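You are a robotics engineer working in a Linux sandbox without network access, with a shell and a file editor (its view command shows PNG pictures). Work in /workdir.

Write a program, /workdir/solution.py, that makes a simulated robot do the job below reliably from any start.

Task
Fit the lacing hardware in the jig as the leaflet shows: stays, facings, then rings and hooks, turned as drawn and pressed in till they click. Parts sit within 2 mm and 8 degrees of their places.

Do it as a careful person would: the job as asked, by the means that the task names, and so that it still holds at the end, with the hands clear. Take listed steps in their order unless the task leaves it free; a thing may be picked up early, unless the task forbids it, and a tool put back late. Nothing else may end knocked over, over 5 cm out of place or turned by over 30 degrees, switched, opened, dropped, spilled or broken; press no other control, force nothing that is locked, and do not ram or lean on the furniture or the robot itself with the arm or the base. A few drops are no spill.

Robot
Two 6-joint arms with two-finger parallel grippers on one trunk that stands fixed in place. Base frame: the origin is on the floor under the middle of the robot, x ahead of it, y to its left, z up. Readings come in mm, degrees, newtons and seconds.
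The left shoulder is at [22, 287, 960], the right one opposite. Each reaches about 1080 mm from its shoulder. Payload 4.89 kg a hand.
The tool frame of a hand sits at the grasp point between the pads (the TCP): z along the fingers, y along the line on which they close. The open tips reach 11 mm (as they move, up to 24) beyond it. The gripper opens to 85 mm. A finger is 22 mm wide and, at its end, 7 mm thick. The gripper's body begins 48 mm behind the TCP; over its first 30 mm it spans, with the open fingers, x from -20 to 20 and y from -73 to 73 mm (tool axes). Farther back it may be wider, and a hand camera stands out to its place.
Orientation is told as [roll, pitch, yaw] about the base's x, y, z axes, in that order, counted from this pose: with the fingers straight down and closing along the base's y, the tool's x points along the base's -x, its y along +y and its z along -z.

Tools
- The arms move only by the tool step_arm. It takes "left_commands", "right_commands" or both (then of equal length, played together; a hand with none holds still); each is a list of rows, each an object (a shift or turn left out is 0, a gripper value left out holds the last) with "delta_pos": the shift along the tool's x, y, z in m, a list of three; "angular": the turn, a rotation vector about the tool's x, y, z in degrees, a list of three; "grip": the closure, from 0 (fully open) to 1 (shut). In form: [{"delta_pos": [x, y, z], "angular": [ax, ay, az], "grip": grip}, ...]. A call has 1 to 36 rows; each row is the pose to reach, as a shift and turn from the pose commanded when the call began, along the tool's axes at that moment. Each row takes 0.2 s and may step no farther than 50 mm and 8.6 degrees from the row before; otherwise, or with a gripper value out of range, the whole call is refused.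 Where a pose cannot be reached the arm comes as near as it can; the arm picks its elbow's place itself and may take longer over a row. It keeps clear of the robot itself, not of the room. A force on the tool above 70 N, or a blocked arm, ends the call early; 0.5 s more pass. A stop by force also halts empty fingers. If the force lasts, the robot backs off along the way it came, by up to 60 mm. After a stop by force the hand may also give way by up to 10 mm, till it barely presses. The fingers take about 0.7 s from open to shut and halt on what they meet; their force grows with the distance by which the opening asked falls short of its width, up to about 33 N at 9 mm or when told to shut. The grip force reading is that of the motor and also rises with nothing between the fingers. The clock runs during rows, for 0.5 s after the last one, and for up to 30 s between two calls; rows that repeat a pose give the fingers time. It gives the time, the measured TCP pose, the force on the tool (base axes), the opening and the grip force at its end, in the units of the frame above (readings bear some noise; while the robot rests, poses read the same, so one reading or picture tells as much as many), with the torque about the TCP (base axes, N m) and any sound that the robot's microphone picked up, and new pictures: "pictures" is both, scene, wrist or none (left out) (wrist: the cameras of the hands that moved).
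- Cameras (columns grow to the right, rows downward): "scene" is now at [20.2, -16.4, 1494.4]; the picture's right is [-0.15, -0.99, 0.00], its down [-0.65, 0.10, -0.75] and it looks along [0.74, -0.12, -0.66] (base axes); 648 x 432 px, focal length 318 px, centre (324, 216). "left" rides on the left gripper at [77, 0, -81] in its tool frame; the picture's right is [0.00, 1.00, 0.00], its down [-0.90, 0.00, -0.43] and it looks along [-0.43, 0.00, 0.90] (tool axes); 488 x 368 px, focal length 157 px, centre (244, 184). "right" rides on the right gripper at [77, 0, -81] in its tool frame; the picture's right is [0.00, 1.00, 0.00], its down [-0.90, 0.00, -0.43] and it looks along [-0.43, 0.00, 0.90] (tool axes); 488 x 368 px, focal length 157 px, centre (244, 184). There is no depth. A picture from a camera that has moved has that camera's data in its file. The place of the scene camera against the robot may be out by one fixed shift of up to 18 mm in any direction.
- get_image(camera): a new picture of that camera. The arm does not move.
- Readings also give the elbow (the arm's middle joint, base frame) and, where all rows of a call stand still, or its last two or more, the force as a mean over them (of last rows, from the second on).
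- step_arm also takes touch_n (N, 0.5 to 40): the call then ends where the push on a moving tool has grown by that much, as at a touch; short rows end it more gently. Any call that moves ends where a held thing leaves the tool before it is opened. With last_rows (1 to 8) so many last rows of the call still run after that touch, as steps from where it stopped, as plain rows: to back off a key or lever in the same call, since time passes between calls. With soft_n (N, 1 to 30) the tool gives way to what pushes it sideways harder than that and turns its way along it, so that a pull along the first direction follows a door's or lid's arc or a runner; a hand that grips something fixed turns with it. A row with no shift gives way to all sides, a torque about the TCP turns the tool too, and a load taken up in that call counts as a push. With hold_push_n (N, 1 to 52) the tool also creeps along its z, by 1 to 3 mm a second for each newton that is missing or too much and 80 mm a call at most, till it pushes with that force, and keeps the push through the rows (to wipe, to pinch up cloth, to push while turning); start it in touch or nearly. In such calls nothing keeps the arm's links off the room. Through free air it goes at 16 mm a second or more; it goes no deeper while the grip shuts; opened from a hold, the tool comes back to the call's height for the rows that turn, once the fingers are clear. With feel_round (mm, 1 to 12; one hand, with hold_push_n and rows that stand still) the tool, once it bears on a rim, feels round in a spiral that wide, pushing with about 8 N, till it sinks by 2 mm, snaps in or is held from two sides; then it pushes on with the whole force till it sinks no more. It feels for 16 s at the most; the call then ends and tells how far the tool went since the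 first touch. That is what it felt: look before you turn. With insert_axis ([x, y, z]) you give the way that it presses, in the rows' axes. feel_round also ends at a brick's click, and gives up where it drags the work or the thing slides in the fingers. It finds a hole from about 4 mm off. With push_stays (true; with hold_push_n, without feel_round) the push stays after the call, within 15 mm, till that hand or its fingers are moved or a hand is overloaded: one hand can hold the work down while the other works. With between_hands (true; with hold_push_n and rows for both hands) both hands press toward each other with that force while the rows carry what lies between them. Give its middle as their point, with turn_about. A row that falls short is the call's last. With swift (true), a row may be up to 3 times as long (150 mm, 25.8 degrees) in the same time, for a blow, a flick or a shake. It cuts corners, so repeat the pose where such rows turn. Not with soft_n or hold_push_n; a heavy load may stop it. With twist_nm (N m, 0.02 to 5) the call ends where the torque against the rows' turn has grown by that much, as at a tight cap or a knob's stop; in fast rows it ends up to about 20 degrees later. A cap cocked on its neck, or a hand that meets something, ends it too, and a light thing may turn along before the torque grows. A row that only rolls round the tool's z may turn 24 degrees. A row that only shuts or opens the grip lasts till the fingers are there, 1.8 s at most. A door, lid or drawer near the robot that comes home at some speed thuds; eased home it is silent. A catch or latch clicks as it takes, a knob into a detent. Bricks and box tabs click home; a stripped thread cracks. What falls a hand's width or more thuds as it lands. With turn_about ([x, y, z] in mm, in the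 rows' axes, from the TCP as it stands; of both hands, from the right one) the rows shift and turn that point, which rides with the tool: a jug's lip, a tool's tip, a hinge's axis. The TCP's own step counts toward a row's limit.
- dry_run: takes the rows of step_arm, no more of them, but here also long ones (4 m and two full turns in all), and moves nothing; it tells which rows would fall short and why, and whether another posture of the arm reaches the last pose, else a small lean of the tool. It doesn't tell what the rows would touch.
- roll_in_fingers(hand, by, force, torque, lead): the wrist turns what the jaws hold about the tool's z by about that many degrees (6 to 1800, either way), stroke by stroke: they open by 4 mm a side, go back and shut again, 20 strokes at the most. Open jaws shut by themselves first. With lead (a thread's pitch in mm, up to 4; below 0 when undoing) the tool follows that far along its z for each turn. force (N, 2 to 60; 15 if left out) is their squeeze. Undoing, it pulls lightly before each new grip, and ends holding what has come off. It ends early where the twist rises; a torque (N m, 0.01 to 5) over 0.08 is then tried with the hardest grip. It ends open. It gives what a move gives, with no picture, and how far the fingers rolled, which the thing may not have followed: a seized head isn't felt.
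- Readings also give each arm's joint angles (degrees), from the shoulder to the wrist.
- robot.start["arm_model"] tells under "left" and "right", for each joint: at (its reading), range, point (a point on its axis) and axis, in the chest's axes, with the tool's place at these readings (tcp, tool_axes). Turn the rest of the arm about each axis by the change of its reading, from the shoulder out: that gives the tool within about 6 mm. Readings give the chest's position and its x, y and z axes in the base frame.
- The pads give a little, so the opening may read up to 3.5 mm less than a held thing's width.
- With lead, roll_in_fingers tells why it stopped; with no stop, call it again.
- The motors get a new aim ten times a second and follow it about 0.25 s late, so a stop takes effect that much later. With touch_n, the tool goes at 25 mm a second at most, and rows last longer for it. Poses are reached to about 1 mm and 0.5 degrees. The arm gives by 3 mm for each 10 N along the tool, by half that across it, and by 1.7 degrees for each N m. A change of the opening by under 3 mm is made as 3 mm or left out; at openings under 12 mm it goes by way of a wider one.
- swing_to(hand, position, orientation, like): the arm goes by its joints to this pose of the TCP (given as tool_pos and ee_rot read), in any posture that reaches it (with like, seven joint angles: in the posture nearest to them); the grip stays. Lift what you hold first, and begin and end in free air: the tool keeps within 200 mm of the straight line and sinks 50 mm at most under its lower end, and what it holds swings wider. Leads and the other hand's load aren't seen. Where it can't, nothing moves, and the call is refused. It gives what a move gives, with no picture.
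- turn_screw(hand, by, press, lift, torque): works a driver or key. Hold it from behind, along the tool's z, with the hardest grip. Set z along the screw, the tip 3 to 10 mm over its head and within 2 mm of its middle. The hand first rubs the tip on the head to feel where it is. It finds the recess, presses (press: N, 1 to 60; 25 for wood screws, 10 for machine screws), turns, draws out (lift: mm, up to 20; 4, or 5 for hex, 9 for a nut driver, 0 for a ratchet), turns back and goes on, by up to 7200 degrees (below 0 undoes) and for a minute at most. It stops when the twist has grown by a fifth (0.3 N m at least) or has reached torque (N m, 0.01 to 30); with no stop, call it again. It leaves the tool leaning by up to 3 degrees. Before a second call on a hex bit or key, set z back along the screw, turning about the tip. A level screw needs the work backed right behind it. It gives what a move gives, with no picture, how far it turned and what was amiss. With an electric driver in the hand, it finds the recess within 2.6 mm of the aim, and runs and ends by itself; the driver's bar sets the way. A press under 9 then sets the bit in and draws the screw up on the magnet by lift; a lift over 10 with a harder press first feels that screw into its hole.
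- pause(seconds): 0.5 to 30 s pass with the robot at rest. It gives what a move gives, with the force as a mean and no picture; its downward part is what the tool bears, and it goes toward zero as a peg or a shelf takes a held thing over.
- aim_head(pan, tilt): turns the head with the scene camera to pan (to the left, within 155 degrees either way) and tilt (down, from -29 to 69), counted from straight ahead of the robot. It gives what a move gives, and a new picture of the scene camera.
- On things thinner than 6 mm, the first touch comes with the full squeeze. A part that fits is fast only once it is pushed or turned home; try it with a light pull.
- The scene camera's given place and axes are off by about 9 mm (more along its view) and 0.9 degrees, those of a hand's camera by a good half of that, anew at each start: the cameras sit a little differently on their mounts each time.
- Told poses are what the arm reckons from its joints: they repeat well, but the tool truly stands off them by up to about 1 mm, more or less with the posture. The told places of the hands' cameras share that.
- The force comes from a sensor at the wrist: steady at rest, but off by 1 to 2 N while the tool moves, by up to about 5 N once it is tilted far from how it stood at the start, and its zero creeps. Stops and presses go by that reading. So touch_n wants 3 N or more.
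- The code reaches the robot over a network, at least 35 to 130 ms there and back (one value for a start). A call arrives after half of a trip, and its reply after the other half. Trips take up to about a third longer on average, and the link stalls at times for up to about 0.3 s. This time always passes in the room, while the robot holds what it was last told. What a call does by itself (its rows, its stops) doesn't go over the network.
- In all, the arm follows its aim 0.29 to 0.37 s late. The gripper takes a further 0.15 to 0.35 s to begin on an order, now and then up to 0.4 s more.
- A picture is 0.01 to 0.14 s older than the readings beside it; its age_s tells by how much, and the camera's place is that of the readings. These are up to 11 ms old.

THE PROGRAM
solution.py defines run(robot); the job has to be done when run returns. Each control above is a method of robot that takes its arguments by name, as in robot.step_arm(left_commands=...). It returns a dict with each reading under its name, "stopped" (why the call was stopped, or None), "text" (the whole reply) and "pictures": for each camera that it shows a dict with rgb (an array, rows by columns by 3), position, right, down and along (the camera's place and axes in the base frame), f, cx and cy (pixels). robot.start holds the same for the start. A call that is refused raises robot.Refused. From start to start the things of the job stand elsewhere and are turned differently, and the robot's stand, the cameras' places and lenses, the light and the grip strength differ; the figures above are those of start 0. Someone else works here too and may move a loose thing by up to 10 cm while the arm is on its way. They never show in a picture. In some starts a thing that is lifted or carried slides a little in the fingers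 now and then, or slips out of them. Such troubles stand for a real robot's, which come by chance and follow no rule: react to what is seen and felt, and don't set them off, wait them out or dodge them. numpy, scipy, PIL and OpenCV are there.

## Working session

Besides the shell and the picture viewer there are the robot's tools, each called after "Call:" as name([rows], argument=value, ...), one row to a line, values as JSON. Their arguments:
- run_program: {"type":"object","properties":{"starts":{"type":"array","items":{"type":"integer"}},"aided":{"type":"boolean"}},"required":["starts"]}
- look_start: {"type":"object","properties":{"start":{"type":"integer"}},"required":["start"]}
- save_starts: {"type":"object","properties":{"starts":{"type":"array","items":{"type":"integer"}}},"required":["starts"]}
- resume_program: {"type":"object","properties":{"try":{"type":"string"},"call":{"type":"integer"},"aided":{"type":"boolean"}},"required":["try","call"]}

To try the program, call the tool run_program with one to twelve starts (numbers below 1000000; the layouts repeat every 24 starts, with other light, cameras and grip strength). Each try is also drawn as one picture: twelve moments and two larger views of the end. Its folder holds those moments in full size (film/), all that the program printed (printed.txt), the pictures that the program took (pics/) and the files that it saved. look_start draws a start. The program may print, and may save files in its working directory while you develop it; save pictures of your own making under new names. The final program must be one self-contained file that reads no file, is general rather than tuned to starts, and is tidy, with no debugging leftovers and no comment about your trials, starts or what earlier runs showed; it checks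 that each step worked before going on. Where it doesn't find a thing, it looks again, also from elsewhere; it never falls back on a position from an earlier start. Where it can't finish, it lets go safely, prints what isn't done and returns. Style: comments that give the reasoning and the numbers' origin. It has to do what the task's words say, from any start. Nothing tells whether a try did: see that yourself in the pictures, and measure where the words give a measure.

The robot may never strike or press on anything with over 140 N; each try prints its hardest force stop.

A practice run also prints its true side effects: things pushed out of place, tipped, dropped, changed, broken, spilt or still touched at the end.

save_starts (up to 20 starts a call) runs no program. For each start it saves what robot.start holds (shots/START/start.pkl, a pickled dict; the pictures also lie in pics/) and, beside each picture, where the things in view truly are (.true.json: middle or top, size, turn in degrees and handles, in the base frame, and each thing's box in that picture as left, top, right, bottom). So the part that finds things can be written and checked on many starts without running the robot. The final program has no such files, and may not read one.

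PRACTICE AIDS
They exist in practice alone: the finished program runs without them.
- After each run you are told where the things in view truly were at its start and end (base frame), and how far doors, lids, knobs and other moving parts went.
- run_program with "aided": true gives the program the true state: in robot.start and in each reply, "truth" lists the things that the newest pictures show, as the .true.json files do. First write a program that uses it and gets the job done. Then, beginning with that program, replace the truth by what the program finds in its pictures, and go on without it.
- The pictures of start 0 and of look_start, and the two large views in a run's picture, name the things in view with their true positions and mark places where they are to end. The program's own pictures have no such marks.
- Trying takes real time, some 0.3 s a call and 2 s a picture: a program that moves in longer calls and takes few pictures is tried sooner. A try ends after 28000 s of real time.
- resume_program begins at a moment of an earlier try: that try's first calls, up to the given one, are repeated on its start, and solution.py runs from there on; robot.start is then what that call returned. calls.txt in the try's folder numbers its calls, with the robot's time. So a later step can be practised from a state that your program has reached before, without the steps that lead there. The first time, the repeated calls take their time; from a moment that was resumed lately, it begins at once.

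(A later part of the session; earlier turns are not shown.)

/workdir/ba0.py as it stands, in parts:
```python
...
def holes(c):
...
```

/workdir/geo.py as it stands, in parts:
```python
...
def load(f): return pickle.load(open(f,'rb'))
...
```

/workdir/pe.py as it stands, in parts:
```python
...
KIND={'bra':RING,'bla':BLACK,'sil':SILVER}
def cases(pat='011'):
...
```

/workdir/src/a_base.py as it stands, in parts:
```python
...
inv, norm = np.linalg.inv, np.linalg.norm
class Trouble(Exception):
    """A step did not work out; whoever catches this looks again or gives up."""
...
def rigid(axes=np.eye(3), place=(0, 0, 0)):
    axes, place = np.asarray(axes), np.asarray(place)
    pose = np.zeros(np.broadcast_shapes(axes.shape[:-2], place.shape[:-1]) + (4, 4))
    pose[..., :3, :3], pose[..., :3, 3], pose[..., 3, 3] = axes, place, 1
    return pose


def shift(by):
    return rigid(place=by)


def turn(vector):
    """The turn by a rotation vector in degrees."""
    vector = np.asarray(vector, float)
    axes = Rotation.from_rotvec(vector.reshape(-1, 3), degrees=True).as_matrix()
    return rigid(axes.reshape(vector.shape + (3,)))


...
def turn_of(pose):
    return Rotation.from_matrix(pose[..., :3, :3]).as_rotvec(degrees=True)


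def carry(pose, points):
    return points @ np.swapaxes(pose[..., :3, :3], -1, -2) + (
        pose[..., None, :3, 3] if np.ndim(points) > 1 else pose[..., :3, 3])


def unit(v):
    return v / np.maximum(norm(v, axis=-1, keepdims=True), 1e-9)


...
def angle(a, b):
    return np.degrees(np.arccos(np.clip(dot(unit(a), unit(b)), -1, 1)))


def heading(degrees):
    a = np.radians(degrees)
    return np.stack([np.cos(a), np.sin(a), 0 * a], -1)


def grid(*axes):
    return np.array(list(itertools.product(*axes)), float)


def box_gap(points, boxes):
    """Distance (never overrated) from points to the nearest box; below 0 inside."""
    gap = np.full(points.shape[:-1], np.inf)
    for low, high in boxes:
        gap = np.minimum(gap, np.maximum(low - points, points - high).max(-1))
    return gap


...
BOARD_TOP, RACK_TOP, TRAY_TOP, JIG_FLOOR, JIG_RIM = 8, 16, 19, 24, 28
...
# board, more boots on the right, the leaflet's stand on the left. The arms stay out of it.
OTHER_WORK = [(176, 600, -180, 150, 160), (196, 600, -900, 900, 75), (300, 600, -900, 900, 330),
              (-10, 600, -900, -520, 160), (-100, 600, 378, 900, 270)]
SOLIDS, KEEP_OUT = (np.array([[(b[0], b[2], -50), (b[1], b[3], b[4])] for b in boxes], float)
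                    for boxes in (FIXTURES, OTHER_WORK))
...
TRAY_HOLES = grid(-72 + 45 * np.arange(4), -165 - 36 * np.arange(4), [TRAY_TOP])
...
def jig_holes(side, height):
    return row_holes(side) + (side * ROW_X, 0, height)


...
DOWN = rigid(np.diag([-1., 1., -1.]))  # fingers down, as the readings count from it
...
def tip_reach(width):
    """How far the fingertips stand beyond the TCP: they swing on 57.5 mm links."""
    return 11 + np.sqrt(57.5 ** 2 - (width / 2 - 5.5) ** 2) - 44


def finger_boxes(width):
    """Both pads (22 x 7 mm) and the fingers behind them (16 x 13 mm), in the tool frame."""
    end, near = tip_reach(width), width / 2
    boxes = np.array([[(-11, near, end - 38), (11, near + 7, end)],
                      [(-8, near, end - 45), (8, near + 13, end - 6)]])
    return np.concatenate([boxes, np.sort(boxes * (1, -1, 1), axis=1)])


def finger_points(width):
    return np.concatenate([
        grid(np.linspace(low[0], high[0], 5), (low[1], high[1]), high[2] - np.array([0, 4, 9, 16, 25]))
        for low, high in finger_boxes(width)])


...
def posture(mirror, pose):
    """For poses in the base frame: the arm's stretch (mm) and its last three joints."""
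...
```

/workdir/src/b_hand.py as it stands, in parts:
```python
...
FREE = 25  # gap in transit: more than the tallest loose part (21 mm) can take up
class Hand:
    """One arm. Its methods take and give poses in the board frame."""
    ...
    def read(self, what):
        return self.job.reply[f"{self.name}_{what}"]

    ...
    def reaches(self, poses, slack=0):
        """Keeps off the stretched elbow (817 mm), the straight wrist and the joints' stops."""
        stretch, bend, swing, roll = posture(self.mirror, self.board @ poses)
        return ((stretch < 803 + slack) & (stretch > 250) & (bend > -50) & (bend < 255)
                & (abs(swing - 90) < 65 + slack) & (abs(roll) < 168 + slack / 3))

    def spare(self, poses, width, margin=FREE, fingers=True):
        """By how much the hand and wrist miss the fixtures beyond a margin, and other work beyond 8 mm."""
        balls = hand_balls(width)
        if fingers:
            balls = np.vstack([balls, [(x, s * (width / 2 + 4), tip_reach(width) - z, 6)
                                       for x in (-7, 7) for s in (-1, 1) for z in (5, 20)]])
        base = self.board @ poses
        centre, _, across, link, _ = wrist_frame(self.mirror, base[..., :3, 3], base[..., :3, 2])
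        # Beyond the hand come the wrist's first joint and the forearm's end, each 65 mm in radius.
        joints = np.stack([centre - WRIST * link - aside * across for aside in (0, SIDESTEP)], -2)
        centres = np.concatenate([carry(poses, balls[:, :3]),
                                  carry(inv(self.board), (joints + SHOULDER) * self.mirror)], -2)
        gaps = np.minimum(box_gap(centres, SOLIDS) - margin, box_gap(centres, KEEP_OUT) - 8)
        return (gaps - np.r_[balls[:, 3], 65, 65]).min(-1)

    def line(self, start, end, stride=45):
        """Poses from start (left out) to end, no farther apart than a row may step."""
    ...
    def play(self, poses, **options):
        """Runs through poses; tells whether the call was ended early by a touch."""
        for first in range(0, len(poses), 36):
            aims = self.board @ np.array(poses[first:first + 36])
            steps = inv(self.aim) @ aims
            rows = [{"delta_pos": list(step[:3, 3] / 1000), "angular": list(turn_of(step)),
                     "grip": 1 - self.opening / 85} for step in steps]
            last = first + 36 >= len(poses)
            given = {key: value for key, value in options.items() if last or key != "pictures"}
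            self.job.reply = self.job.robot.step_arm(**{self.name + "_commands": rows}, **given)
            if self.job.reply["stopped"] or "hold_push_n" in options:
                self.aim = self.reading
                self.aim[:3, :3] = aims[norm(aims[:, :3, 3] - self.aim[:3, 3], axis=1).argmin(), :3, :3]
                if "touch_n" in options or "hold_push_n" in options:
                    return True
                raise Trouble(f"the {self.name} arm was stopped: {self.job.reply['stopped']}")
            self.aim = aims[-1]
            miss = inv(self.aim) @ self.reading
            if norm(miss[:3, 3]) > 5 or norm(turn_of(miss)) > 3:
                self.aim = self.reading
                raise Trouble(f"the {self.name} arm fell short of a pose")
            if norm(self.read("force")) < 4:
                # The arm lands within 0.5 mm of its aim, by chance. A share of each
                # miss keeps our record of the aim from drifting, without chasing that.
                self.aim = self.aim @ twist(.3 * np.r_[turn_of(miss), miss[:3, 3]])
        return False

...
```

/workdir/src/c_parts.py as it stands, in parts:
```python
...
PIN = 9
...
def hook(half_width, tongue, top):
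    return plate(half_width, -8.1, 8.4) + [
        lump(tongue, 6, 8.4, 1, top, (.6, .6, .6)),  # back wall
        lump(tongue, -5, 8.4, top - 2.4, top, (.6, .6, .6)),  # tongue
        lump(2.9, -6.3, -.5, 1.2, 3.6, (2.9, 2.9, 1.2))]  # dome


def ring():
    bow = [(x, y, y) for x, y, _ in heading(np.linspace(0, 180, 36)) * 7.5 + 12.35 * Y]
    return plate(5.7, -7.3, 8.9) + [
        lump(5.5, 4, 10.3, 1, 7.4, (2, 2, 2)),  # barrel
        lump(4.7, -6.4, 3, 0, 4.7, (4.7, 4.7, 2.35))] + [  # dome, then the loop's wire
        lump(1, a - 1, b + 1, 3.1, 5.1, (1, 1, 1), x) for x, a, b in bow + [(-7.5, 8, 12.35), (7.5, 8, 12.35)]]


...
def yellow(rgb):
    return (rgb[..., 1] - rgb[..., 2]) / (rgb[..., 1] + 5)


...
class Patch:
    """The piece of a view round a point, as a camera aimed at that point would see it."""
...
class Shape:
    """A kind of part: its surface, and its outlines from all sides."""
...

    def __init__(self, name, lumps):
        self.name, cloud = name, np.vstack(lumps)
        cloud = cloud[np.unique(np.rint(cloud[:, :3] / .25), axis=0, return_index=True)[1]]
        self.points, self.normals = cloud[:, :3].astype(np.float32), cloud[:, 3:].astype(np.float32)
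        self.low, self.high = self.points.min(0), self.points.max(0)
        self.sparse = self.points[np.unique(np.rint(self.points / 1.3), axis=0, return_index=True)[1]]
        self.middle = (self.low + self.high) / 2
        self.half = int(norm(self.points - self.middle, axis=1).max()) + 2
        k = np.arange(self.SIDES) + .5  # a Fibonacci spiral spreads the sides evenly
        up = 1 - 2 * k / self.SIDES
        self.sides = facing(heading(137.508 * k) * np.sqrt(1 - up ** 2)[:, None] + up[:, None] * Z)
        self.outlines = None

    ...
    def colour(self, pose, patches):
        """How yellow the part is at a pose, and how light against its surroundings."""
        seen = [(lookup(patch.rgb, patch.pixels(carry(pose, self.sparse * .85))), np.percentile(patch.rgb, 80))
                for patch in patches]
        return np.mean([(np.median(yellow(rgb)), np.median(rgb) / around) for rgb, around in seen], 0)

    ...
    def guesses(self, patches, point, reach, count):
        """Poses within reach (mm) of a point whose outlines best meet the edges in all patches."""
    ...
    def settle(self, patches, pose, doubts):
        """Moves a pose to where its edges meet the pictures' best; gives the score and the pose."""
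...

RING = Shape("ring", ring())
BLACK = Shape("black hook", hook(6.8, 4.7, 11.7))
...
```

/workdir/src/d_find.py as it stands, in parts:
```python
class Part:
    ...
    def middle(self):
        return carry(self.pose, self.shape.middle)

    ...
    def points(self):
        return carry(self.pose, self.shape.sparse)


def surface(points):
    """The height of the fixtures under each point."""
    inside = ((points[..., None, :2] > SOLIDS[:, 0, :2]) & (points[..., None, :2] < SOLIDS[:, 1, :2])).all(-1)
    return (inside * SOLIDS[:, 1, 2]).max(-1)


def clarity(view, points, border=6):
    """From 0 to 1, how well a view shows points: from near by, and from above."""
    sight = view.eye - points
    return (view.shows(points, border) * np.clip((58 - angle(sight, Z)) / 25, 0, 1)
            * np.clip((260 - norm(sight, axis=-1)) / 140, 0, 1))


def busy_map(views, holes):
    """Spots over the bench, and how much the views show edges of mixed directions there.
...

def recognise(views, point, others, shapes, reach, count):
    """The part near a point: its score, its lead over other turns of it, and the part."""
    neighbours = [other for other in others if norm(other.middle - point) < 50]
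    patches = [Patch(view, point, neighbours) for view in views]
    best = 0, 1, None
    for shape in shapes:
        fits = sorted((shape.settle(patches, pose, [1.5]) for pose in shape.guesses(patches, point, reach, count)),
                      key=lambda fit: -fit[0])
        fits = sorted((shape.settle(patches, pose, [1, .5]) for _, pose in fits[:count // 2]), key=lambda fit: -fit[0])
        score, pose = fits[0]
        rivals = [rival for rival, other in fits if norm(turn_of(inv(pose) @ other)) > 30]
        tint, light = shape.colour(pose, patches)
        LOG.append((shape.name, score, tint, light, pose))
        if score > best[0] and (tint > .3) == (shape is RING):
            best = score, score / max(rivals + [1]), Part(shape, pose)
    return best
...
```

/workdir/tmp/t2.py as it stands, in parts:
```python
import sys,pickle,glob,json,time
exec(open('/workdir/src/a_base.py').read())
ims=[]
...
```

View /workdir/tmp/v.png

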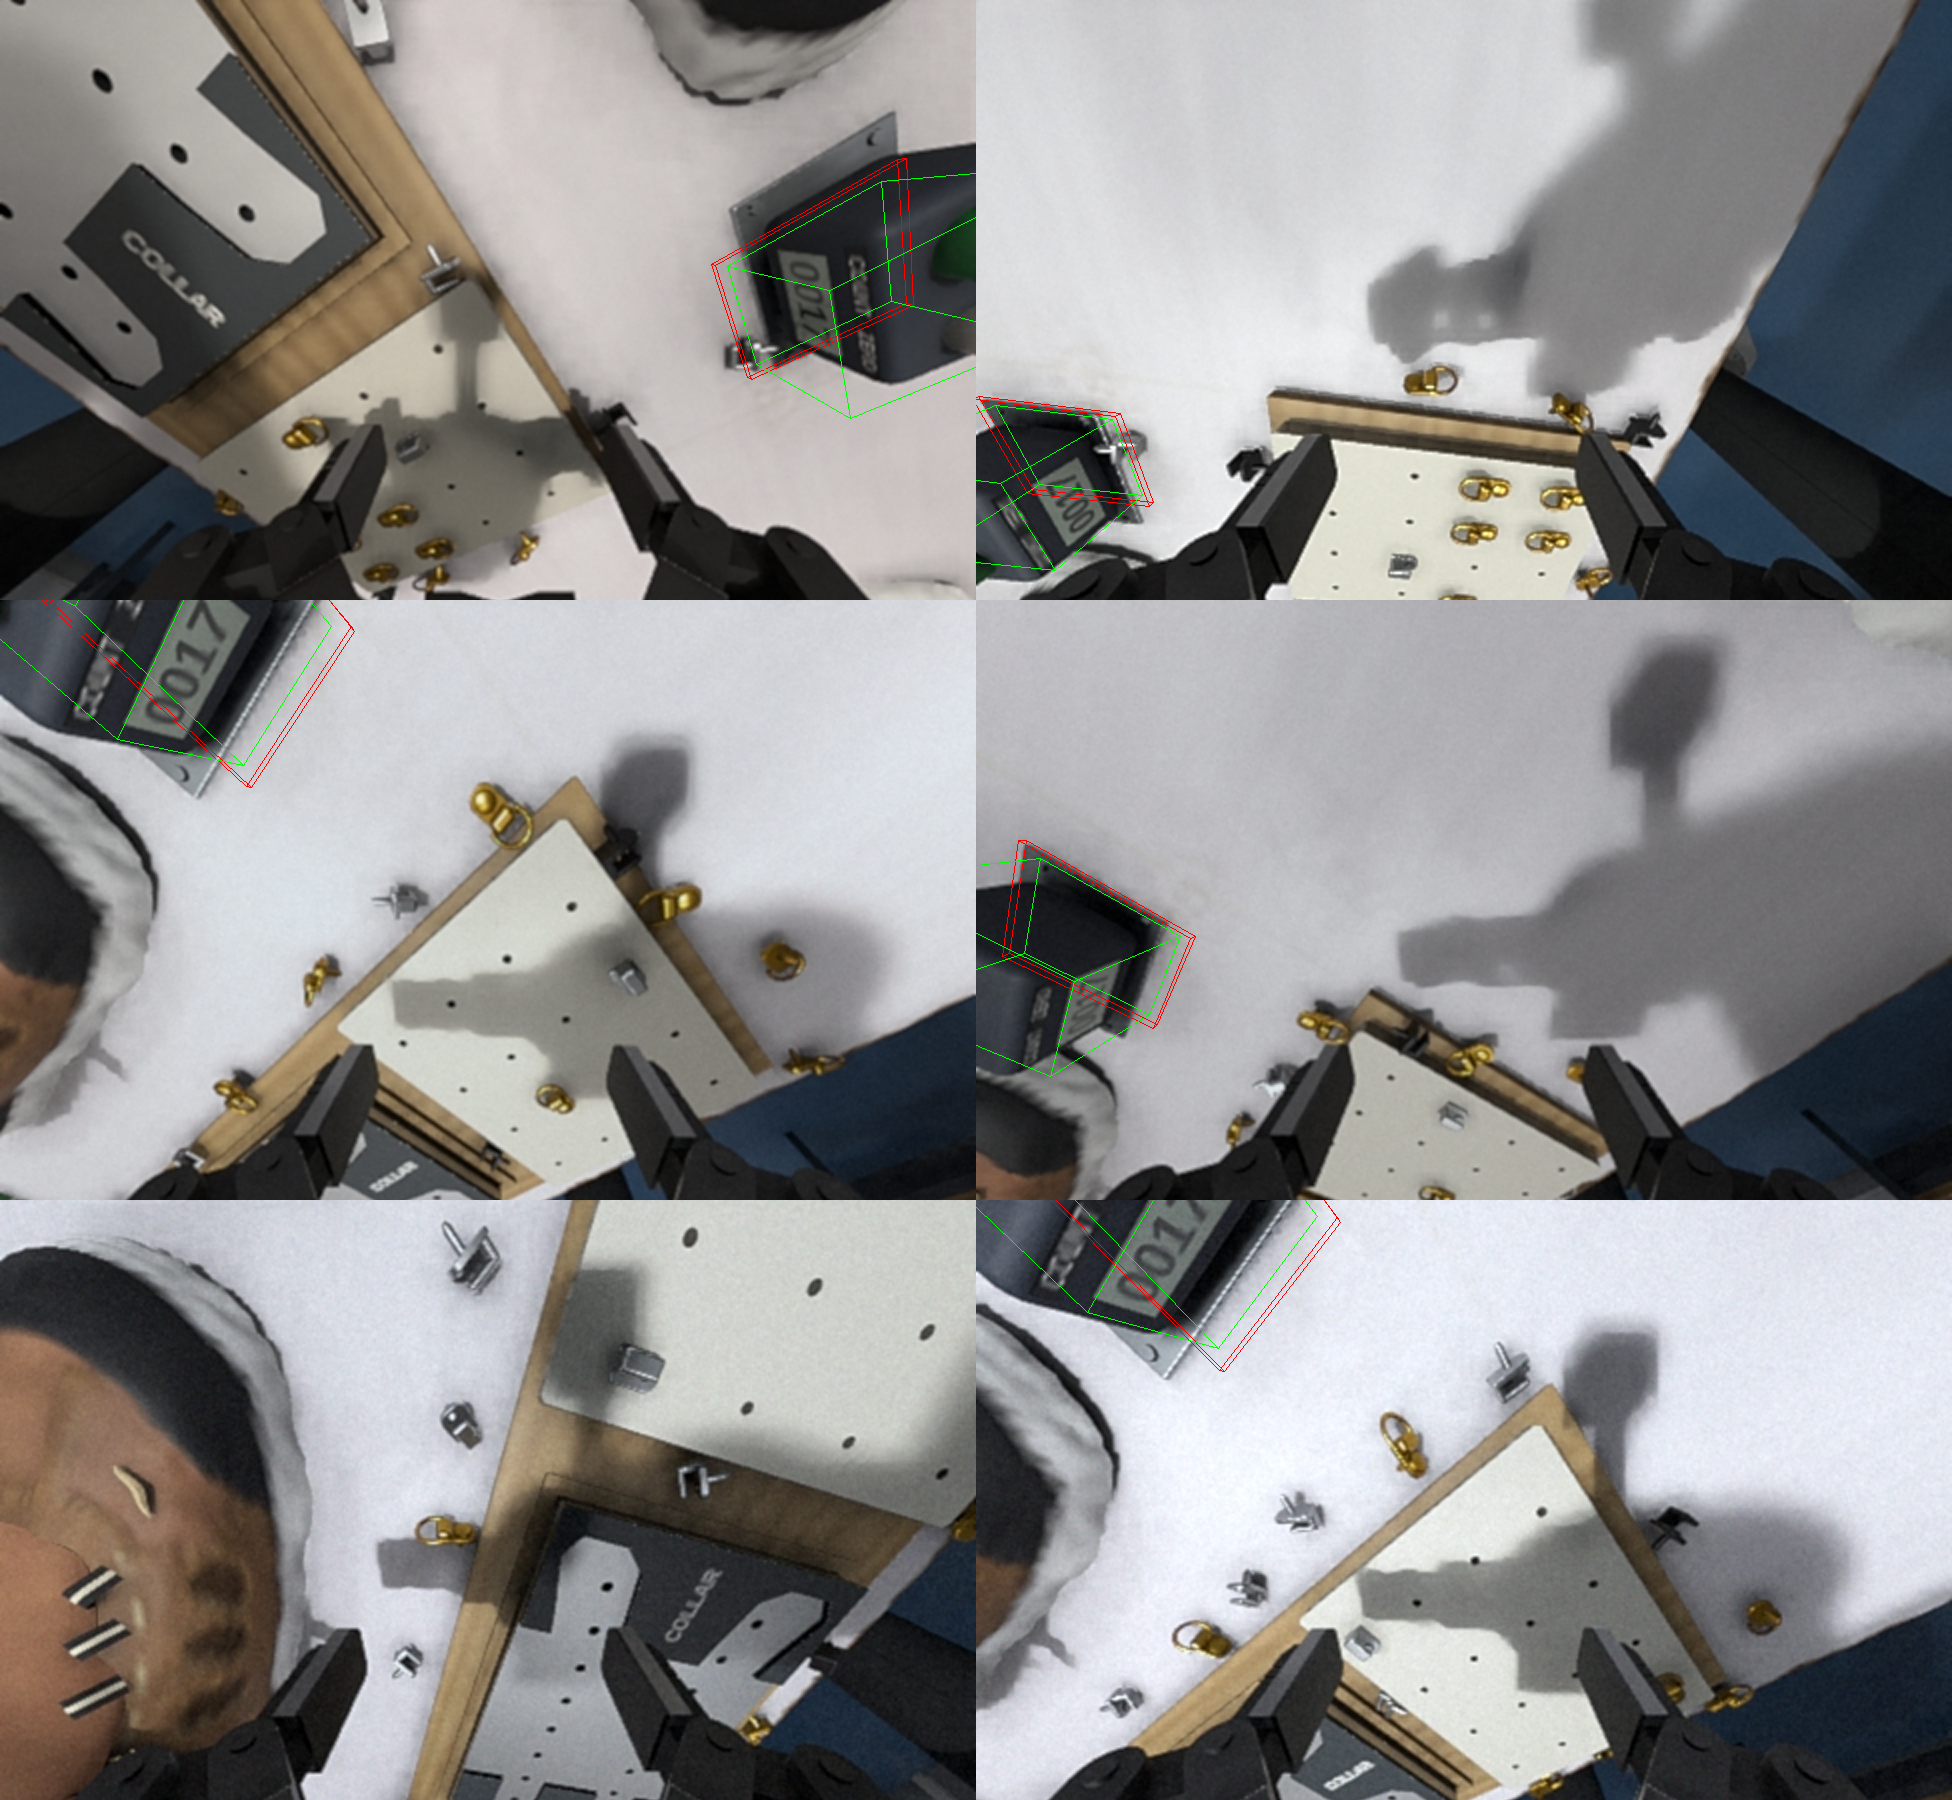

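```bash
cd /workdir && python3 - <<'E'
s=open('src/a_base.py').read()
s=s.replace("""OTHER_WORK = [(176, 600, -180, 150, 160), (196, 600, -900, 900, 75), (300, 600, -900, 900, 330),
              (-10, 600, -900, -520, 160), (-100, 600, 378, 900, 270)]""","""OTHER_WORK = [(176, 600, -180, 150, 160), (198, 600, -900, 900, 4), (203, 600, -900, 900, 75),
              (300, 600, -900, 900, 330), (-10, 600, -900, -520, 160), (-100, 600, 378, 900, 270)]""")
open('src/a_base.py','w').write(s)
s=open('src/b_hand.py').read()
s=s.replace("def spare(self, poses, width, margin=FREE, fingers=True):","def spare(self, poses, width, margin=FREE, fingers=True, solids=SOLIDS):")
s=s.replace("box_gap(centres, SOLIDS) - margin","box_gap(centres, solids) - margin")
s=s.replace("""            if self.job.reply["stopped"] or "hold_push_n" in options:""","""            if "left the tool" in (self.job.reply["stopped"] or ""):
                self.aim = self.reading
                raise Trouble(f"something slipped out of the {self.name} hand")
            if self.job.reply["stopped"] or "hold_push_n" in options:""")
open('src/b_hand.py','w').write(s)
s=open('src/c_parts.py').read()
s=s.replace("""    def __init__(self, name, lumps):
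        self.name, cloud = name, np.vstack(lumps)""","""    def __init__(self, name, lumps, sure, grips):
        self.name, self.sure, self.grips, cloud = name, sure, grips, np.vstack(lumps)""")
a=s.index('RING = Shape(')
s=s[:a]+'''# With each shape: the score that lies between those of real parts and of other busy spots,
# and its two sure grips, lengthwise and across: the axis, and the points that the pads touch.
RING = Shape("ring", ring(), 19, [(Y, [(0, -7.6, 1.2), (0, 21.1, 4.1)]), (X, [(-8.7, 10.5, 4.1), (8.7, 10.5, 4.1)])])
BLACK = Shape("black hook", hook(6.8, 4.7, 11.7), 17,
              [(Y, [(0, -8.3, 1.2), (0, 8.5, 1.2)]), (X, [(-7, 0, 1.2), (7, 4, 1.2)])])
SILVER = Shape("silver hook", hook(5.7, 3.3, 9.8), 13,
               [(Y, [(0, -8.3, 1.2), (0, 8.5, 1.2)]), (X, [(-6, 0, 1.2), (6, 4, 1.2)])])
# The leaflet: from TOE on, four rings, the black locking hook and three silver speed hooks.
ROW = [RING] * 4 + [BLACK] + [SILVER] * 3
'''
open('src/c_parts.py','w').write(s)
s=open('src/d_find.py').read()
s=s.replace("""        return carry(self.pose, self.shape.sparse)
""","""        return carry(self.pose, self.shape.sparse)

    @property
    def box(self):
        return np.array([self.points.min(0), self.points.max(0)])

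    def hole(self, holes=TRAY_HOLES):
        \"\"\"The hole that the part stands in, if any.\"\"\"
        apart = norm(holes - self.pose[:3, 3], axis=1)
        return holes[apart.argmin()] if apart.min() < 2.5 and angle(self.pose[:3, 2], Z) < 12 else None

    def rests(self):
        \"\"\"A real part lies neither deep in a fixture nor high in the air, but its pin may be in a hole.\"\"\"
        pin = carry(self.pose, -6 * Z)
        in_hole = norm((HOLES - pin)[:, :2], axis=1).min() < 3.5
        return -2.5 < box_gap(self.points[self.shape.sparse[:, 2] > (0 if in_hole else -PIN)], SOLIDS).min() < 8
""")
s=s.replace("""def surface(points):""","""HOLES = np.vstack([TRAY_HOLES] + [jig_holes(side, JIG_FLOOR) for side in (-1, 1)])


def surface(points):""")
a=s.index('def recognise(')
s=s[:a]+'''def recognise(views, point, others, reach, count):
    """The part near a point, if there is one, and its score's lead over other turns of it."""
    neighbours = [other for other in others if norm(other.middle - point) < 50]
    patches = [Patch(view, point, neighbours) for view in views]
    # Brass reads about 0.6 on this scale, wood 0.3 to 0.45, steel and the bench 0.
    brass = np.mean([(yellow(patch.rgb[55:-55, 55:-55]) > .5).mean() for patch in patches]) > .03
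    for shapes in [[RING]] * int(brass) + [[SILVER, BLACK]]:
        found = []
        for shape in shapes:
            fits = [shape.settle(patches, pose, [1.5]) for pose in shape.guesses(patches, point, reach, count)]
            fits = [shape.settle(patches, pose, [1, .5]) for _, pose in sorted(fits, key=first)[count // 2:]]
            fits = [(score, pose) for score, pose in fits if Part(shape, pose).rests()]
            if fits:
                score, pose = max(fits, key=first)
                rivals = [rival for rival, other in fits if norm(turn_of(inv(pose) @ other)) > 30]
                tint, light = shape.colour(pose, patches)
                LOG.append((shape.name, round(score, 1), round(tint, 2), round(light, 2)))
                if score > shape.sure and (tint > .35 if shape is RING else tint < .18):
                    # In trials on both hooks the right shape won by 0 % (silver) and 22 % (black) at least.
                    found.append((score / (1.1 if shape is BLACK else 1), score / max(rivals + [1]), Part(shape, pose)))
        if found:
            _, lead, part = max(found, key=first)
            hole = part.hole()
            if hole is not None:  # the hole leaves nothing open but the part's turn
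                part.pose = shift(hole) @ turn(Z * bearing(part.pose[:3, 0]))
            return part, lead
    return None, 0
LOG = []
'''
open('src/d_find.py','w').write(s)
s=open('src/a_base.py').read()
s=s.replace("""def grid(*axes):""","""def bearing(way):
    return np.degrees(np.arctan2(way[..., 1], way[..., 0]))


def first(items):
    return items[0]


def grid(*axes):""")
open('src/a_base.py','w').write(s)
E
cat > src/e_plan.py <<'E'


# ------------------------------------------------------------------ choosing grasps
# Costs are rough odds against success, on the scale of one for each degree by which
# a pin still leans when it is let go.

class Table:
    """Columns of equal length; indexing picks rows."""

    def __init__(self, **columns):
        self.__dict__ = columns

    def __getitem__(self, rows):
        return Table(**{name: column[rows] for name, column in vars(self).items()})

    def __len__(self):
        return len(self.cost)

    @staticmethod
    def join(tables):
        return Table(**{name: np.concatenate([vars(table)[name] for table in tables]) for name in vars(tables[0])})

    def best(self, count):
        return self[np.argsort(self.cost)[:count]]


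def finger_gap(tools, width, opening, solids, others):
    """How near the fingers come to walls and to other parts, open or shut; below 0 if they hit."""
    points = carry(tools, np.vstack([finger_points(width), finger_points(opening)]))
    near = [box for box in solids if box_gap(tools[:, :3, 3], [box]).min() < 70]
    gap = np.full(len(tools), 9.)
    for low, high in near:  # to skim a top is harmless, so only points below it count
        aside = box_gap(points[..., :2], [(low[:2], high[:2])])
        gap = np.minimum(gap, np.where(points[..., 2] < high[2] + .15, aside, 9).min(1))
    for other in others:
        close = norm(tools[:, :3, 3] - other.middle, axis=1) < 75
        boxes = finger_boxes(opening)
        boxes[:, 1, 2] += tip_reach(width) - tip_reach(opening)
        gap[close] = np.minimum(gap[close], box_gap(carry(inv(tools[close]), other.points[::3]), boxes).min(1) - .7)
    return gap


def hand_fits(hand, tools, opening, others):
    solids = np.concatenate([SOLIDS] + [[other.box] for other in others])
    return hand.reaches(tools) & (hand.spare(tools, opening, 5, False, solids) > 0)


def holds(hand, part, others, sure):
    """Free grasps of a part: by its sure grips, or else any level ones, to fetch it out of a corner."""
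    if sure:
        grips = [(part.pose[:3, :3] @ axis, carry(part.pose, np.array(touched))) for axis, touched in part.shape.grips]
    else:
        points, axes = part.points, heading(np.r_[np.arange(0, 180, 15), bearing(part.pose[:3, :3].T)])
        ends = [[points[side * points @ axis > (side * points @ axis).max() - .6].mean(0) for side in (-1, 1)]
                for axis in axes]
        grips = zip(axes, np.array(ends))
    tables = []
    for kind, (axis, touched) in enumerate(grips):
        if abs(axis[2]) > .65:
            continue
        width = abs((touched[1] - touched[0]) @ axis)
        down = unit(axis * axis[2] - Z)
        frame = rigid(np.stack([np.cross(axis, down), axis, down], 1), touched.mean(0))
        pitch, flip, aside, depth = grid(np.arange(-60, 61, 7.5 if sure else 15), (0, 180), (-8.5, -6, -3, 0, 3, 6, 8.5),
                                         (1, 2, 2.4, 3.2, 4.2, 5.5, 7.5, 10) if sure else (2, 3.5, 5, 7.5)).T
        tools = (frame @ turn(pitch[:, None] * Y) @ turn(flip[:, None] * Z)
                 @ shift(aside[:, None] * X + (depth - tip_reach(width))[:, None] * Z))
        local = carry(inv(tools), touched)
        cover = np.minimum(11 - abs(local[..., 0]), tip_reach(width) - local[..., 2]).min(1)
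        # A grip whose two points do not face each other twists the part as it shuts.
        skew = 0 if sure else min(angle(touched[1] - touched[0], axis), 90)
        cost = 25 / np.maximum(cover, .1) + .1 * angle(tools[:, :3, 2], -Z) + skew / 2 + 4 * (sure and kind)
        usable = (cover > .7) & hand_fits(hand, tools, width + 8, others)
        tools, cost = tools[usable], cost[usable]
        for play in (8, 4.5) if len(tools) else ():
            gap = finger_gap(tools, width, width + play, np.concatenate([SOLIDS, KEEP_OUT]), others)
            same = np.ones(len(tools))
            tables.append(Table(tool=tools, width=width * same, opening=(width + play) * same,
                                kind=(kind if sure else -1) * same,
                                cost=cost + 12 / np.maximum(gap, .1) + 40 / play)[gap > .5])
    return Table.join(tables) if tables else []


def lowest_finger(tools, width):
    """Height of the fingers' lowest corner, for tools that close along a level line."""
    return tools[..., 2, 3] + tip_reach(width) * tools[..., 2, 2] - 11 * abs(tools[..., 2, 0])


def plan_fitting(hand, part, others, seat):
    """The best lengthwise grasp from above that also suits a seat in the jig, or None."""
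    grasps = holds(hand, part, others, True)
    if not len(grasps):
        return None
    grasps.goal = seat @ inv(part.pose) @ grasps.tool
    lean = angle(grasps.goal[:, :3, 2], -Z)
    short = np.maximum(seat[2, 3] - lowest_finger(grasps.goal, grasps.width), 0)  # of the seat, for the fingers
    grasps.cost = grasps.cost + lean + 15 * short + 20 * (short > 0) + abs(carry(inv(grasps.goal), seat[:3, 3])[:, 0])
    grasps = grasps[(grasps.kind == 0) & (lean < 40) & (short < 3.5)]
    grasps = grasps[hand_fits(hand, grasps.goal, 36, others)].best(60)
    for k in range(len(grasps)):
        raised = shift(Z * (max(seat[2, 3] - lowest_finger(grasps.goal[k], grasps.width[k]), 0) + .5))
        if finger_gap(raised @ grasps.goal[[k]], grasps.width[k], grasps.width[k] + 4.5, [], others)[0] > .3:
            return grasps[k]
    return None


def plan_move(hand, part, others, sure, hole_costs):
    """The best grasp and place on the tray to bring a part nearer to standing in a hole, or None."""
    grasps = holds(hand, part, others, sure)
    if not len(grasps):
        return None
    # First the hand's pitch at the tray, with the part's pin over the origin and the top at z = 0.
    pitches = np.arange(-65, 66, 5)
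    ways = grasps.best(1500)
    ways = ways[np.repeat(np.arange(len(ways)), len(pitches))]
    ways.pitch = np.resize(pitches, len(ways))
    tools = turn(ways.pitch[:, None] * Y) @ DOWN
    poses = tools @ inv(ways.tool) @ part.pose
    ways.lean = angle(poses[:, :3, 2], Z)
    head = part.shape.sparse[part.shape.sparse[:, 2] > 0][::8]
    tip = carry(poses, (1.2 - PIN) * Z)
    fingers = lowest_finger(tools, ways.width)
    body = (poses[:, 2, :3] @ head.T).min(1) + poses[:, 2, 3]
    ways.sink = np.minimum(fingers, body) - tip[:, 2] + 1.2  # how deep the pin may go
    ways.aimed = sure & (ways.lean < 50) & (ways.sink > 1.8)
    drop = np.maximum(np.minimum(body, tip[:, 2] - 1.2) - fingers, 0)
    turned = angle(poses[:, 2, :3], part.pose[2, :3])
    ways.cost = ways.cost + .05 * abs(ways.pitch) + np.where(
        ways.aimed, ways.lean + 25 / np.maximum(ways.sink, 1),
        80 + 2 * drop + (.6 * np.maximum(ways.lean - 65, 0) if sure else 20 + .2 * turned))
    spot = np.where(ways.aimed[:, None], tip, carry(poses, part.shape.middle))
    spot[:, 2] = np.where(ways.aimed, tip[:, 2] - 1.2 + ways.sink, np.minimum(fingers, np.minimum(body, tip[:, 2] - 1.2)))
    ways.goal = shift(-spot) @ tools
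    # Then the hole and the side that the hand comes from, for the few best ways at each pitch.
    ways = Table.join([ways[(ways.pitch == pitch) & (np.sign(ways.tool[:, 2, 0]) == side)].best(1)
                       for pitch in pitches for side in (-1, 0, 1)])
    hole, yaw = grid(np.flatnonzero(np.isfinite(hole_costs)), np.arange(0, 360, 15)).T
    count = len(ways)
    ways = ways[np.repeat(np.arange(count), len(hole))]
    ways.hole = np.tile(hole, count).astype(int)
    ways.goal = shift(TRAY_HOLES[ways.hole]) @ turn(np.tile(yaw, count)[:, None] * Z) @ ways.goal
    rolls = posture(hand.mirror, hand.board @ np.stack([ways.tool, ways.goal]))[3]
    ways.cost = ways.cost + hole_costs[ways.hole] + .02 * abs(rolls[0] - rolls[1])
    ways = ways[hand_fits(hand, ways.goal, 36, others)].best(400)
    for k in range(len(ways)):
        way = ways[k]
        points = carry(way.goal @ inv(way.tool), part.points)
        if (finger_gap(way.goal[None], way.width, way.width + 6, [], others)[0] > 2
                and box_gap(points, [other.box for other in others]).min() > 6):
            return way
    return None
E
cat > pl.py <<'E'
from pe import *
class FJ: pass
def fake(run):
    st=pickle.load(open(f'runs/{run}/cal.pkl','rb')); hs=[]
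    for d in st['hands']:
        h=Hand.__new__(Hand); h.__dict__.update(d); hs.append(h)
    return hs
if __name__=='__main__':
  H=pickle.load(open('tmp/hyp.pkl','rb')); C=cases()+cases('009')
  for run in sys.argv[1:]:
    hs=fake(run); parts=[Part(KIND[o['name'][:3]],H[r,k][0][1]) for r,k,o,vs in C if r==run]
    for p in parts:
        h=p.hole()
        if h is not None: p.pose=shift(h)@turn(Z*bearing(p.pose[:3,0]))
    for p in parts:
        others=[o for o in parts if o is not p]; t0=time.time()
        hc=np.array([20*(x<-50)+5*(x>50)+5*(y>-170)+5*(y<-270) for x,y,z in TRAY_HOLES],float)
        hc[box_gap(TRAY_HOLES,[o.box for o in others])<12]=np.inf
        out=f"{p.shape.name[:3]} {p.middle.round()} t{angle(p.pose[:3,2],Z):.0f}"
        if p.hole() is not None:
            for h in hs:
                w=plan_fitting(h,p,others,shift((31,84,29))@turn(Z*90))
                if w is not None: out+=f" | {h.name} fit cost {w.cost:.0f} lean {angle(w.goal[:3,2],-Z):.0f} op {w.opening-w.width}"
        else:
          for sure in (True,False):
            W=[(h,plan_move(h,p,others,sure,hc)) for h in hs]
            for h,w in W:
                if w is not None: out+=f" | {h.name[0]} k{w.kind:.0f} c{w.cost:.0f} pick {angle(w.tool[:3,2],-Z):.0f} pl {w.pitch} lean {w.lean:.0f} sink {w.sink:.1f} {'AIM' if w.aimed else 'lay'} h{w.hole}"
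            if any(w is not None for h,w in W): break
        print(out,f'{time.time()-t0:.1f}s',flush=True)
E
export OMP_NUM_THREADS=1 OPENBLAS_NUM_THREADS=1; (python3 pl.py 011_start9 009_start8 > tmp/a.txt 2>&1 &) ; python3 pl.py 011_start0 011_start1 011_start4; cat tmp/a.txt
```

```text
rin [-99. -44.   7.] t7 | l k1 c38 pick 53 pl 60 lean 0 sink 9.0 AIM h5 | r k1 c32 pick 8 pl 0 lean 0 sink 9.0 AIM h6 2.4s
rin [  32. -305.    7.] t11 | r k1 c55 pick 7 pl -10 lean 1 sink 8.9 AIM h9 1.1s
rin [ 113. -153.    5.] t61 | r k0 c58 pick 15 pl -50 lean 26 sink 4.7 AIM h6 0.6s
rin [-111. -324.    6.] t62 | r k0 c27 pick 3 pl 60 lean 2 sink 5.2 AIM h6 0.6s
rin [102. -50.   7.] t5 | l k1 c28 pick 30 pl 25 lean 0 sink 9.0 AIM h6 | r k1 c24 pick 1 pl 5 lean 0 sink 8.9 AIM h6 1.4s
rin [ -36. -335.    8.] t179 | r k1 c115 pick 53 pl 60 lean 68 sink -2.6 lay h6 1.3s
rin [ 109. -274.    7.] t11 | r k1 c28 pick 4 pl 10 lean 1 sink 7.6 AIM h9 1.1s
sil [-106. -244.    7.] t113 | l k-1 c128 pick 60 pl 60 lean 113 sink -8.5 lay h5 | r k-1 c116 pick 0 pl 0 lean 113 sink -8.5 lay h6 2.9s
sil [-107. -202.    7.] t53 | l k0 c92 pick 60 pl 65 lean 48 sink 2.3 AIM h5 | r k0 c45 pick 38 pl -10 lean 6 sink 2.6 AIM h6 1.3s
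sil [95. 26. 14.] t109 | l k-1 c123 pick 15 pl -20 lean 110 sink -7.6 lay h5 | r k-1 c120 pick 0 pl 0 lean 109 sink -7.7 lay h9 2.4s
sil [  18. -273.   19.] t0 | right fit cost 32 lean 0 op 8.0 0.8s
sil [ 116. -215.    8.] t113 | r k1 c113 pick 30 pl -15 lean 68 sink -3.9 lay h6 0.6s
bla [  70. -300.   15.] t104 | r k-1 c115 pick 0 pl 0 lean 104 sink -8.1 lay h6 2.6s
sil [-100.   65.   15.] t109 | l k0 c73 pick 15 pl 65 lean 29 sink 3.7 AIM h4 | r k0 c71 pick 15 pl 65 lean 29 sink 3.7 AIM h5 1.6s
rin [  36. -143.   17.] t8 | l k1 c39 pick 30 pl 20 lean 2 sink 4.6 AIM h5 | r k1 c26 pick 8 pl 0 lean 0 sink 9.0 AIM h5 1.8s
rin [ -20. -298.   16.] t4 | r k-1 c142 pick 15 pl 15 lean 4 sink 6.7 lay h10 2.6s
rin [ 110. -187.    4.] t52 | r k-1 c153 pick 15 pl -15 lean 52 sink -2.7 lay h9 0.8s
rin [ -20. -165.   18.] t0 1.2s
rin [-120.  -16.    5.] t61 | l k-1 c162 pick 15 pl 15 lean 61 sink 0.1 lay h5 | r k-1 c160 pick 15 pl 15 lean 61 sink 0.1 lay h5 3.3s
rin [ 118. -267.    5.] t59 | r k0 c24 pick 8 pl 65 lean 2 sink 5.3 AIM h6 0.7s
rin [ 123. -221.    4.] t62 | r k0 c84 pick 38 pl 65 lean 34 sink 5.1 AIM h6 0.3s
sil [-111.  -99.    6.] t108 | l k-1 c122 pick 15 pl 15 lean 108 sink -7.4 lay h5 | r k-1 c117 pick 0 pl 0 lean 108 sink -7.6 lay h10 4.1s
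sil [-120. -285.    9.] t92 | l k1 c118 pick 23 pl 50 lean 64 sink -3.2 lay h9 | r k1 c110 pick 23 pl -5 lean 64 sink -2.3 lay h5 1.1s
sil [  99. -102.   14.] t108 | l k0 c101 pick 45 pl -15 lean 48 sink 1.9 AIM h5 | r k0 c102 pick 30 pl 10 lean 68 sink -1.0 lay h5 0.8s
sil [  88. -318.    9.] t179 | r k0 c122 pick 15 pl 65 lean 99 sink -6.2 lay h5 1.1s
sil [110. -13.   6.] t107 | l k-1 c125 pick 30 pl -30 lean 107 sink -7.6 lay h6 | r k-1 c125 pick 30 pl -30 lean 107 sink -7.6 lay h10 1.3s
sil [ -97. -342.    6.] t110 | l k0 c103 pick 38 pl -10 lean 63 sink -0.0 lay h5 | r k0 c65 pick 8 pl 65 lean 38 sink 4.2 AIM h6 1.2s
bla [-122.   31.    8.] t90 | l k1 c62 pick 1 pl 65 lean 25 sink 4.5 AIM h5 | r k1 c59 pick 1 pl 65 lean 25 sink 4.5 AIM h5 1.8s
bla [  22. -305.   14.] t96 | l k0 c103 pick 45 pl -15 lean 37 sink 2.4 AIM h5 | r k0 c97 pick 45 pl -5 lean 47 sink 1.8 AIM h5 1.0s
rin [ 119. -258.    9.] t178 | r k1 c143 pick 2 pl -55 lean 127 sink -10.6 lay h6 1.0s
rin [ 115. -141.    5.] t60 0.5s
rin [ -65. -273.   18.] t0 | right fit cost 33 lean 0 op 8.000000000000004 1.1s
rin [124. -66.   4.] t59 | l k0 c56 pick 15 pl -50 lean 24 sink 3.1 AIM h5 | r k0 c56 pick 15 pl -50 lean 24 sink 3.1 AIM h5 0.7s
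rin [-124. -197.    5.] t61 | l k-1 c138 pick 15 pl 15 lean 61 sink 0.2 lay h6 | r k-1 c136 pick 0 pl 0 lean 61 sink 0.2 lay h5 3.3s
rin [  88. -306.    8.] t6 | r k1 c24 pick 0 pl 5 lean 1 sink 8.2 AIM h5 1.1s
sil [  18. -165.   19.] t0 | right fit cost 31 lean 0 op 8.0 1.0s
sil [  14. -323.    6.] t49 | r k1 c42 pick 0 pl 50 lean 1 sink 4.3 AIM h6 0.9s
sil [-124. -273.    6.] t110 | l k0 c103 pick 38 pl -5 lean 67 sink -0.8 lay h5 | r k0 c103 pick 38 pl -5 lean 67 sink -0.8 lay h5 1.8s
sil [ -94. -135.   14.] t110 | l k0 c106 pick 2 pl 60 lean 50 sink 2.0 AIM h5 | r k0 c102 pick 2 pl 65 lean 45 sink 2.9 AIM h7 1.7s
sil [ 128. -162.    7.] t110 | l k0 c116 pick 30 pl 10 lean 70 sink -1.5 lay h5 | r k0 c115 pick 30 pl 10 lean 70 sink -1.5 lay h10 0.8s
rin [-113.  -38.    4.] t61 | l k-1 c145 pick 0 pl 0 lean 61 sink -0.1 lay h5 | r k-1 c145 pick 0 pl 0 lean 61 sink -0.1 lay h5 2.9s
sil [ -44. -310.    7.] t119 | l k0 c123 pick 30 pl 55 lean 94 sink -5.1 lay h9 | r k0 c90 pick 8 pl 65 lean 46 sink 2.6 AIM h6 1.2s
rin [ -91. -314.    4.] t37 | r k-1 c148 pick 30 pl 30 lean 37 sink -1.2 lay h10 1.8s
rin [120.  78.   5.] t60 | r k0 c55 pick 15 pl -50 lean 25 sink 2.5 AIM h6 0.3s
rin [105. -83.   7.] t15 | r k1 c28 pick 32 pl 20 lean 0 sink 9.0 AIM h10 0.7s
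rin [  39. -141.   13.] t61 | r k-1 c126 pick 15 pl -15 lean 61 sink 0.1 lay h9 1.9s
rin [  45. -324.    9.] t178 | r k0 c153 pick 53 pl -20 lean 106 sink -10.2 lay h5 1.0s
sil [-112.  -63.    9.] t90 2.6s
sil [-114. -241.    7.] t50 | r k1 c37 pick 38 pl -10 lean 2 sink 4.8 AIM h9 0.6s
sil [   7. -322.    6.] t50 | r k1 c82 pick 23 pl 15 lean 12 sink 2.6 AIM h10 1.0s
sil [ 114. -165.    6.] t113 | r k-1 c127 pick 15 pl -15 lean 113 sink -8.2 lay h9 1.2s
sil [ -34. -321.    7.] t50 | r k-1 c127 pick 0 pl 0 lean 50 sink 0.0 lay h9 2.4s
rin [-119.  -84.    8.] t104 | l k0 c129 pick 17 pl -40 lean 49 sink -3.6 lay h5 | r k0 c119 pick 17 pl -20 lean 69 sink -2.6 lay h9 1.6s
bla [-121. -177.    7.] t101 | l k0 c117 pick 45 pl 65 lean 81 sink -4.2 lay h4 | r k0 c74 pick 8 pl 65 lean 29 sink 3.2 AIM h7 1.8s
rin [ -62. -139.   13.] t61 | l k-1 c128 pick 15 pl 15 lean 61 sink -0.0 lay h5 | r k-1 c127 pick 15 pl 15 lean 61 sink -0.0 lay h9 3.9s
rin [ -65. -201.   18.] t0 | left fit cost 33 lean 0 op 8.000000000000004 2.2s
rin [-112. -262.    5.] t61 | l k0 c34 pick 3 pl 55 lean 6 sink 5.1 AIM h9 | r k0 c30 pick 60 pl 0 lean 1 sink 7.4 AIM h9 1.8s
rin [ -72. -309.    7.] t18 | r k1 c54 pick 40 pl 45 lean 1 sink 8.9 AIM h9 1.2s
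rin [-115. -149.    6.] t60 | l k-1 c145 pick 0 pl 5 lean 60 sink -0.3 lay h5 | r k-1 c141 pick 0 pl 0 lean 60 sink -0.2 lay h5 3.9s
rin [  33. -307.    7.] t6 | r k1 c23 pick 0 pl -5 lean 1 sink 8.2 AIM h9 0.9s
rin [ -20. -237.   18.] t0 1.0s
rin [ 119. -283.    5.] t62 | r k-1 c145 pick 15 pl 15 lean 62 sink -0.3 lay h9 1.0s
sil [-105. -219.    8.] t118 | l k-1 c133 pick 0 pl 0 lean 118 sink -10.1 lay h4 | r k-1 c128 pick 0 pl 0 lean 118 sink -10.1 lay h5 4.8s
sil [ -13. -363.    6.] t109 | r k0 c67 pick 8 pl 65 lean 36 sink 4.5 AIM h7 0.7s
sil [  18. -237.   19.] t0 0.8s
sil [  41. -132.   15.] t83 | l k-1 c135 pick 45 pl 45 lean 83 sink -3.8 lay h9 | r k-1 c131 pick 15 pl 15 lean 83 sink -3.8 lay h5 2.1s
sil [107. 131.  10.] t177 | l k1 c160 pick 30 pl 65 lean 88 sink -18.1 lay h5 0.4s
sil [ 107. -184.    6.] t121 | l k0 c132 pick 38 pl 60 lean 99 sink -5.7 lay h5 | r k0 c117 pick 16 pl -50 lean 86 sink -3.9 lay h5 0.9s
```

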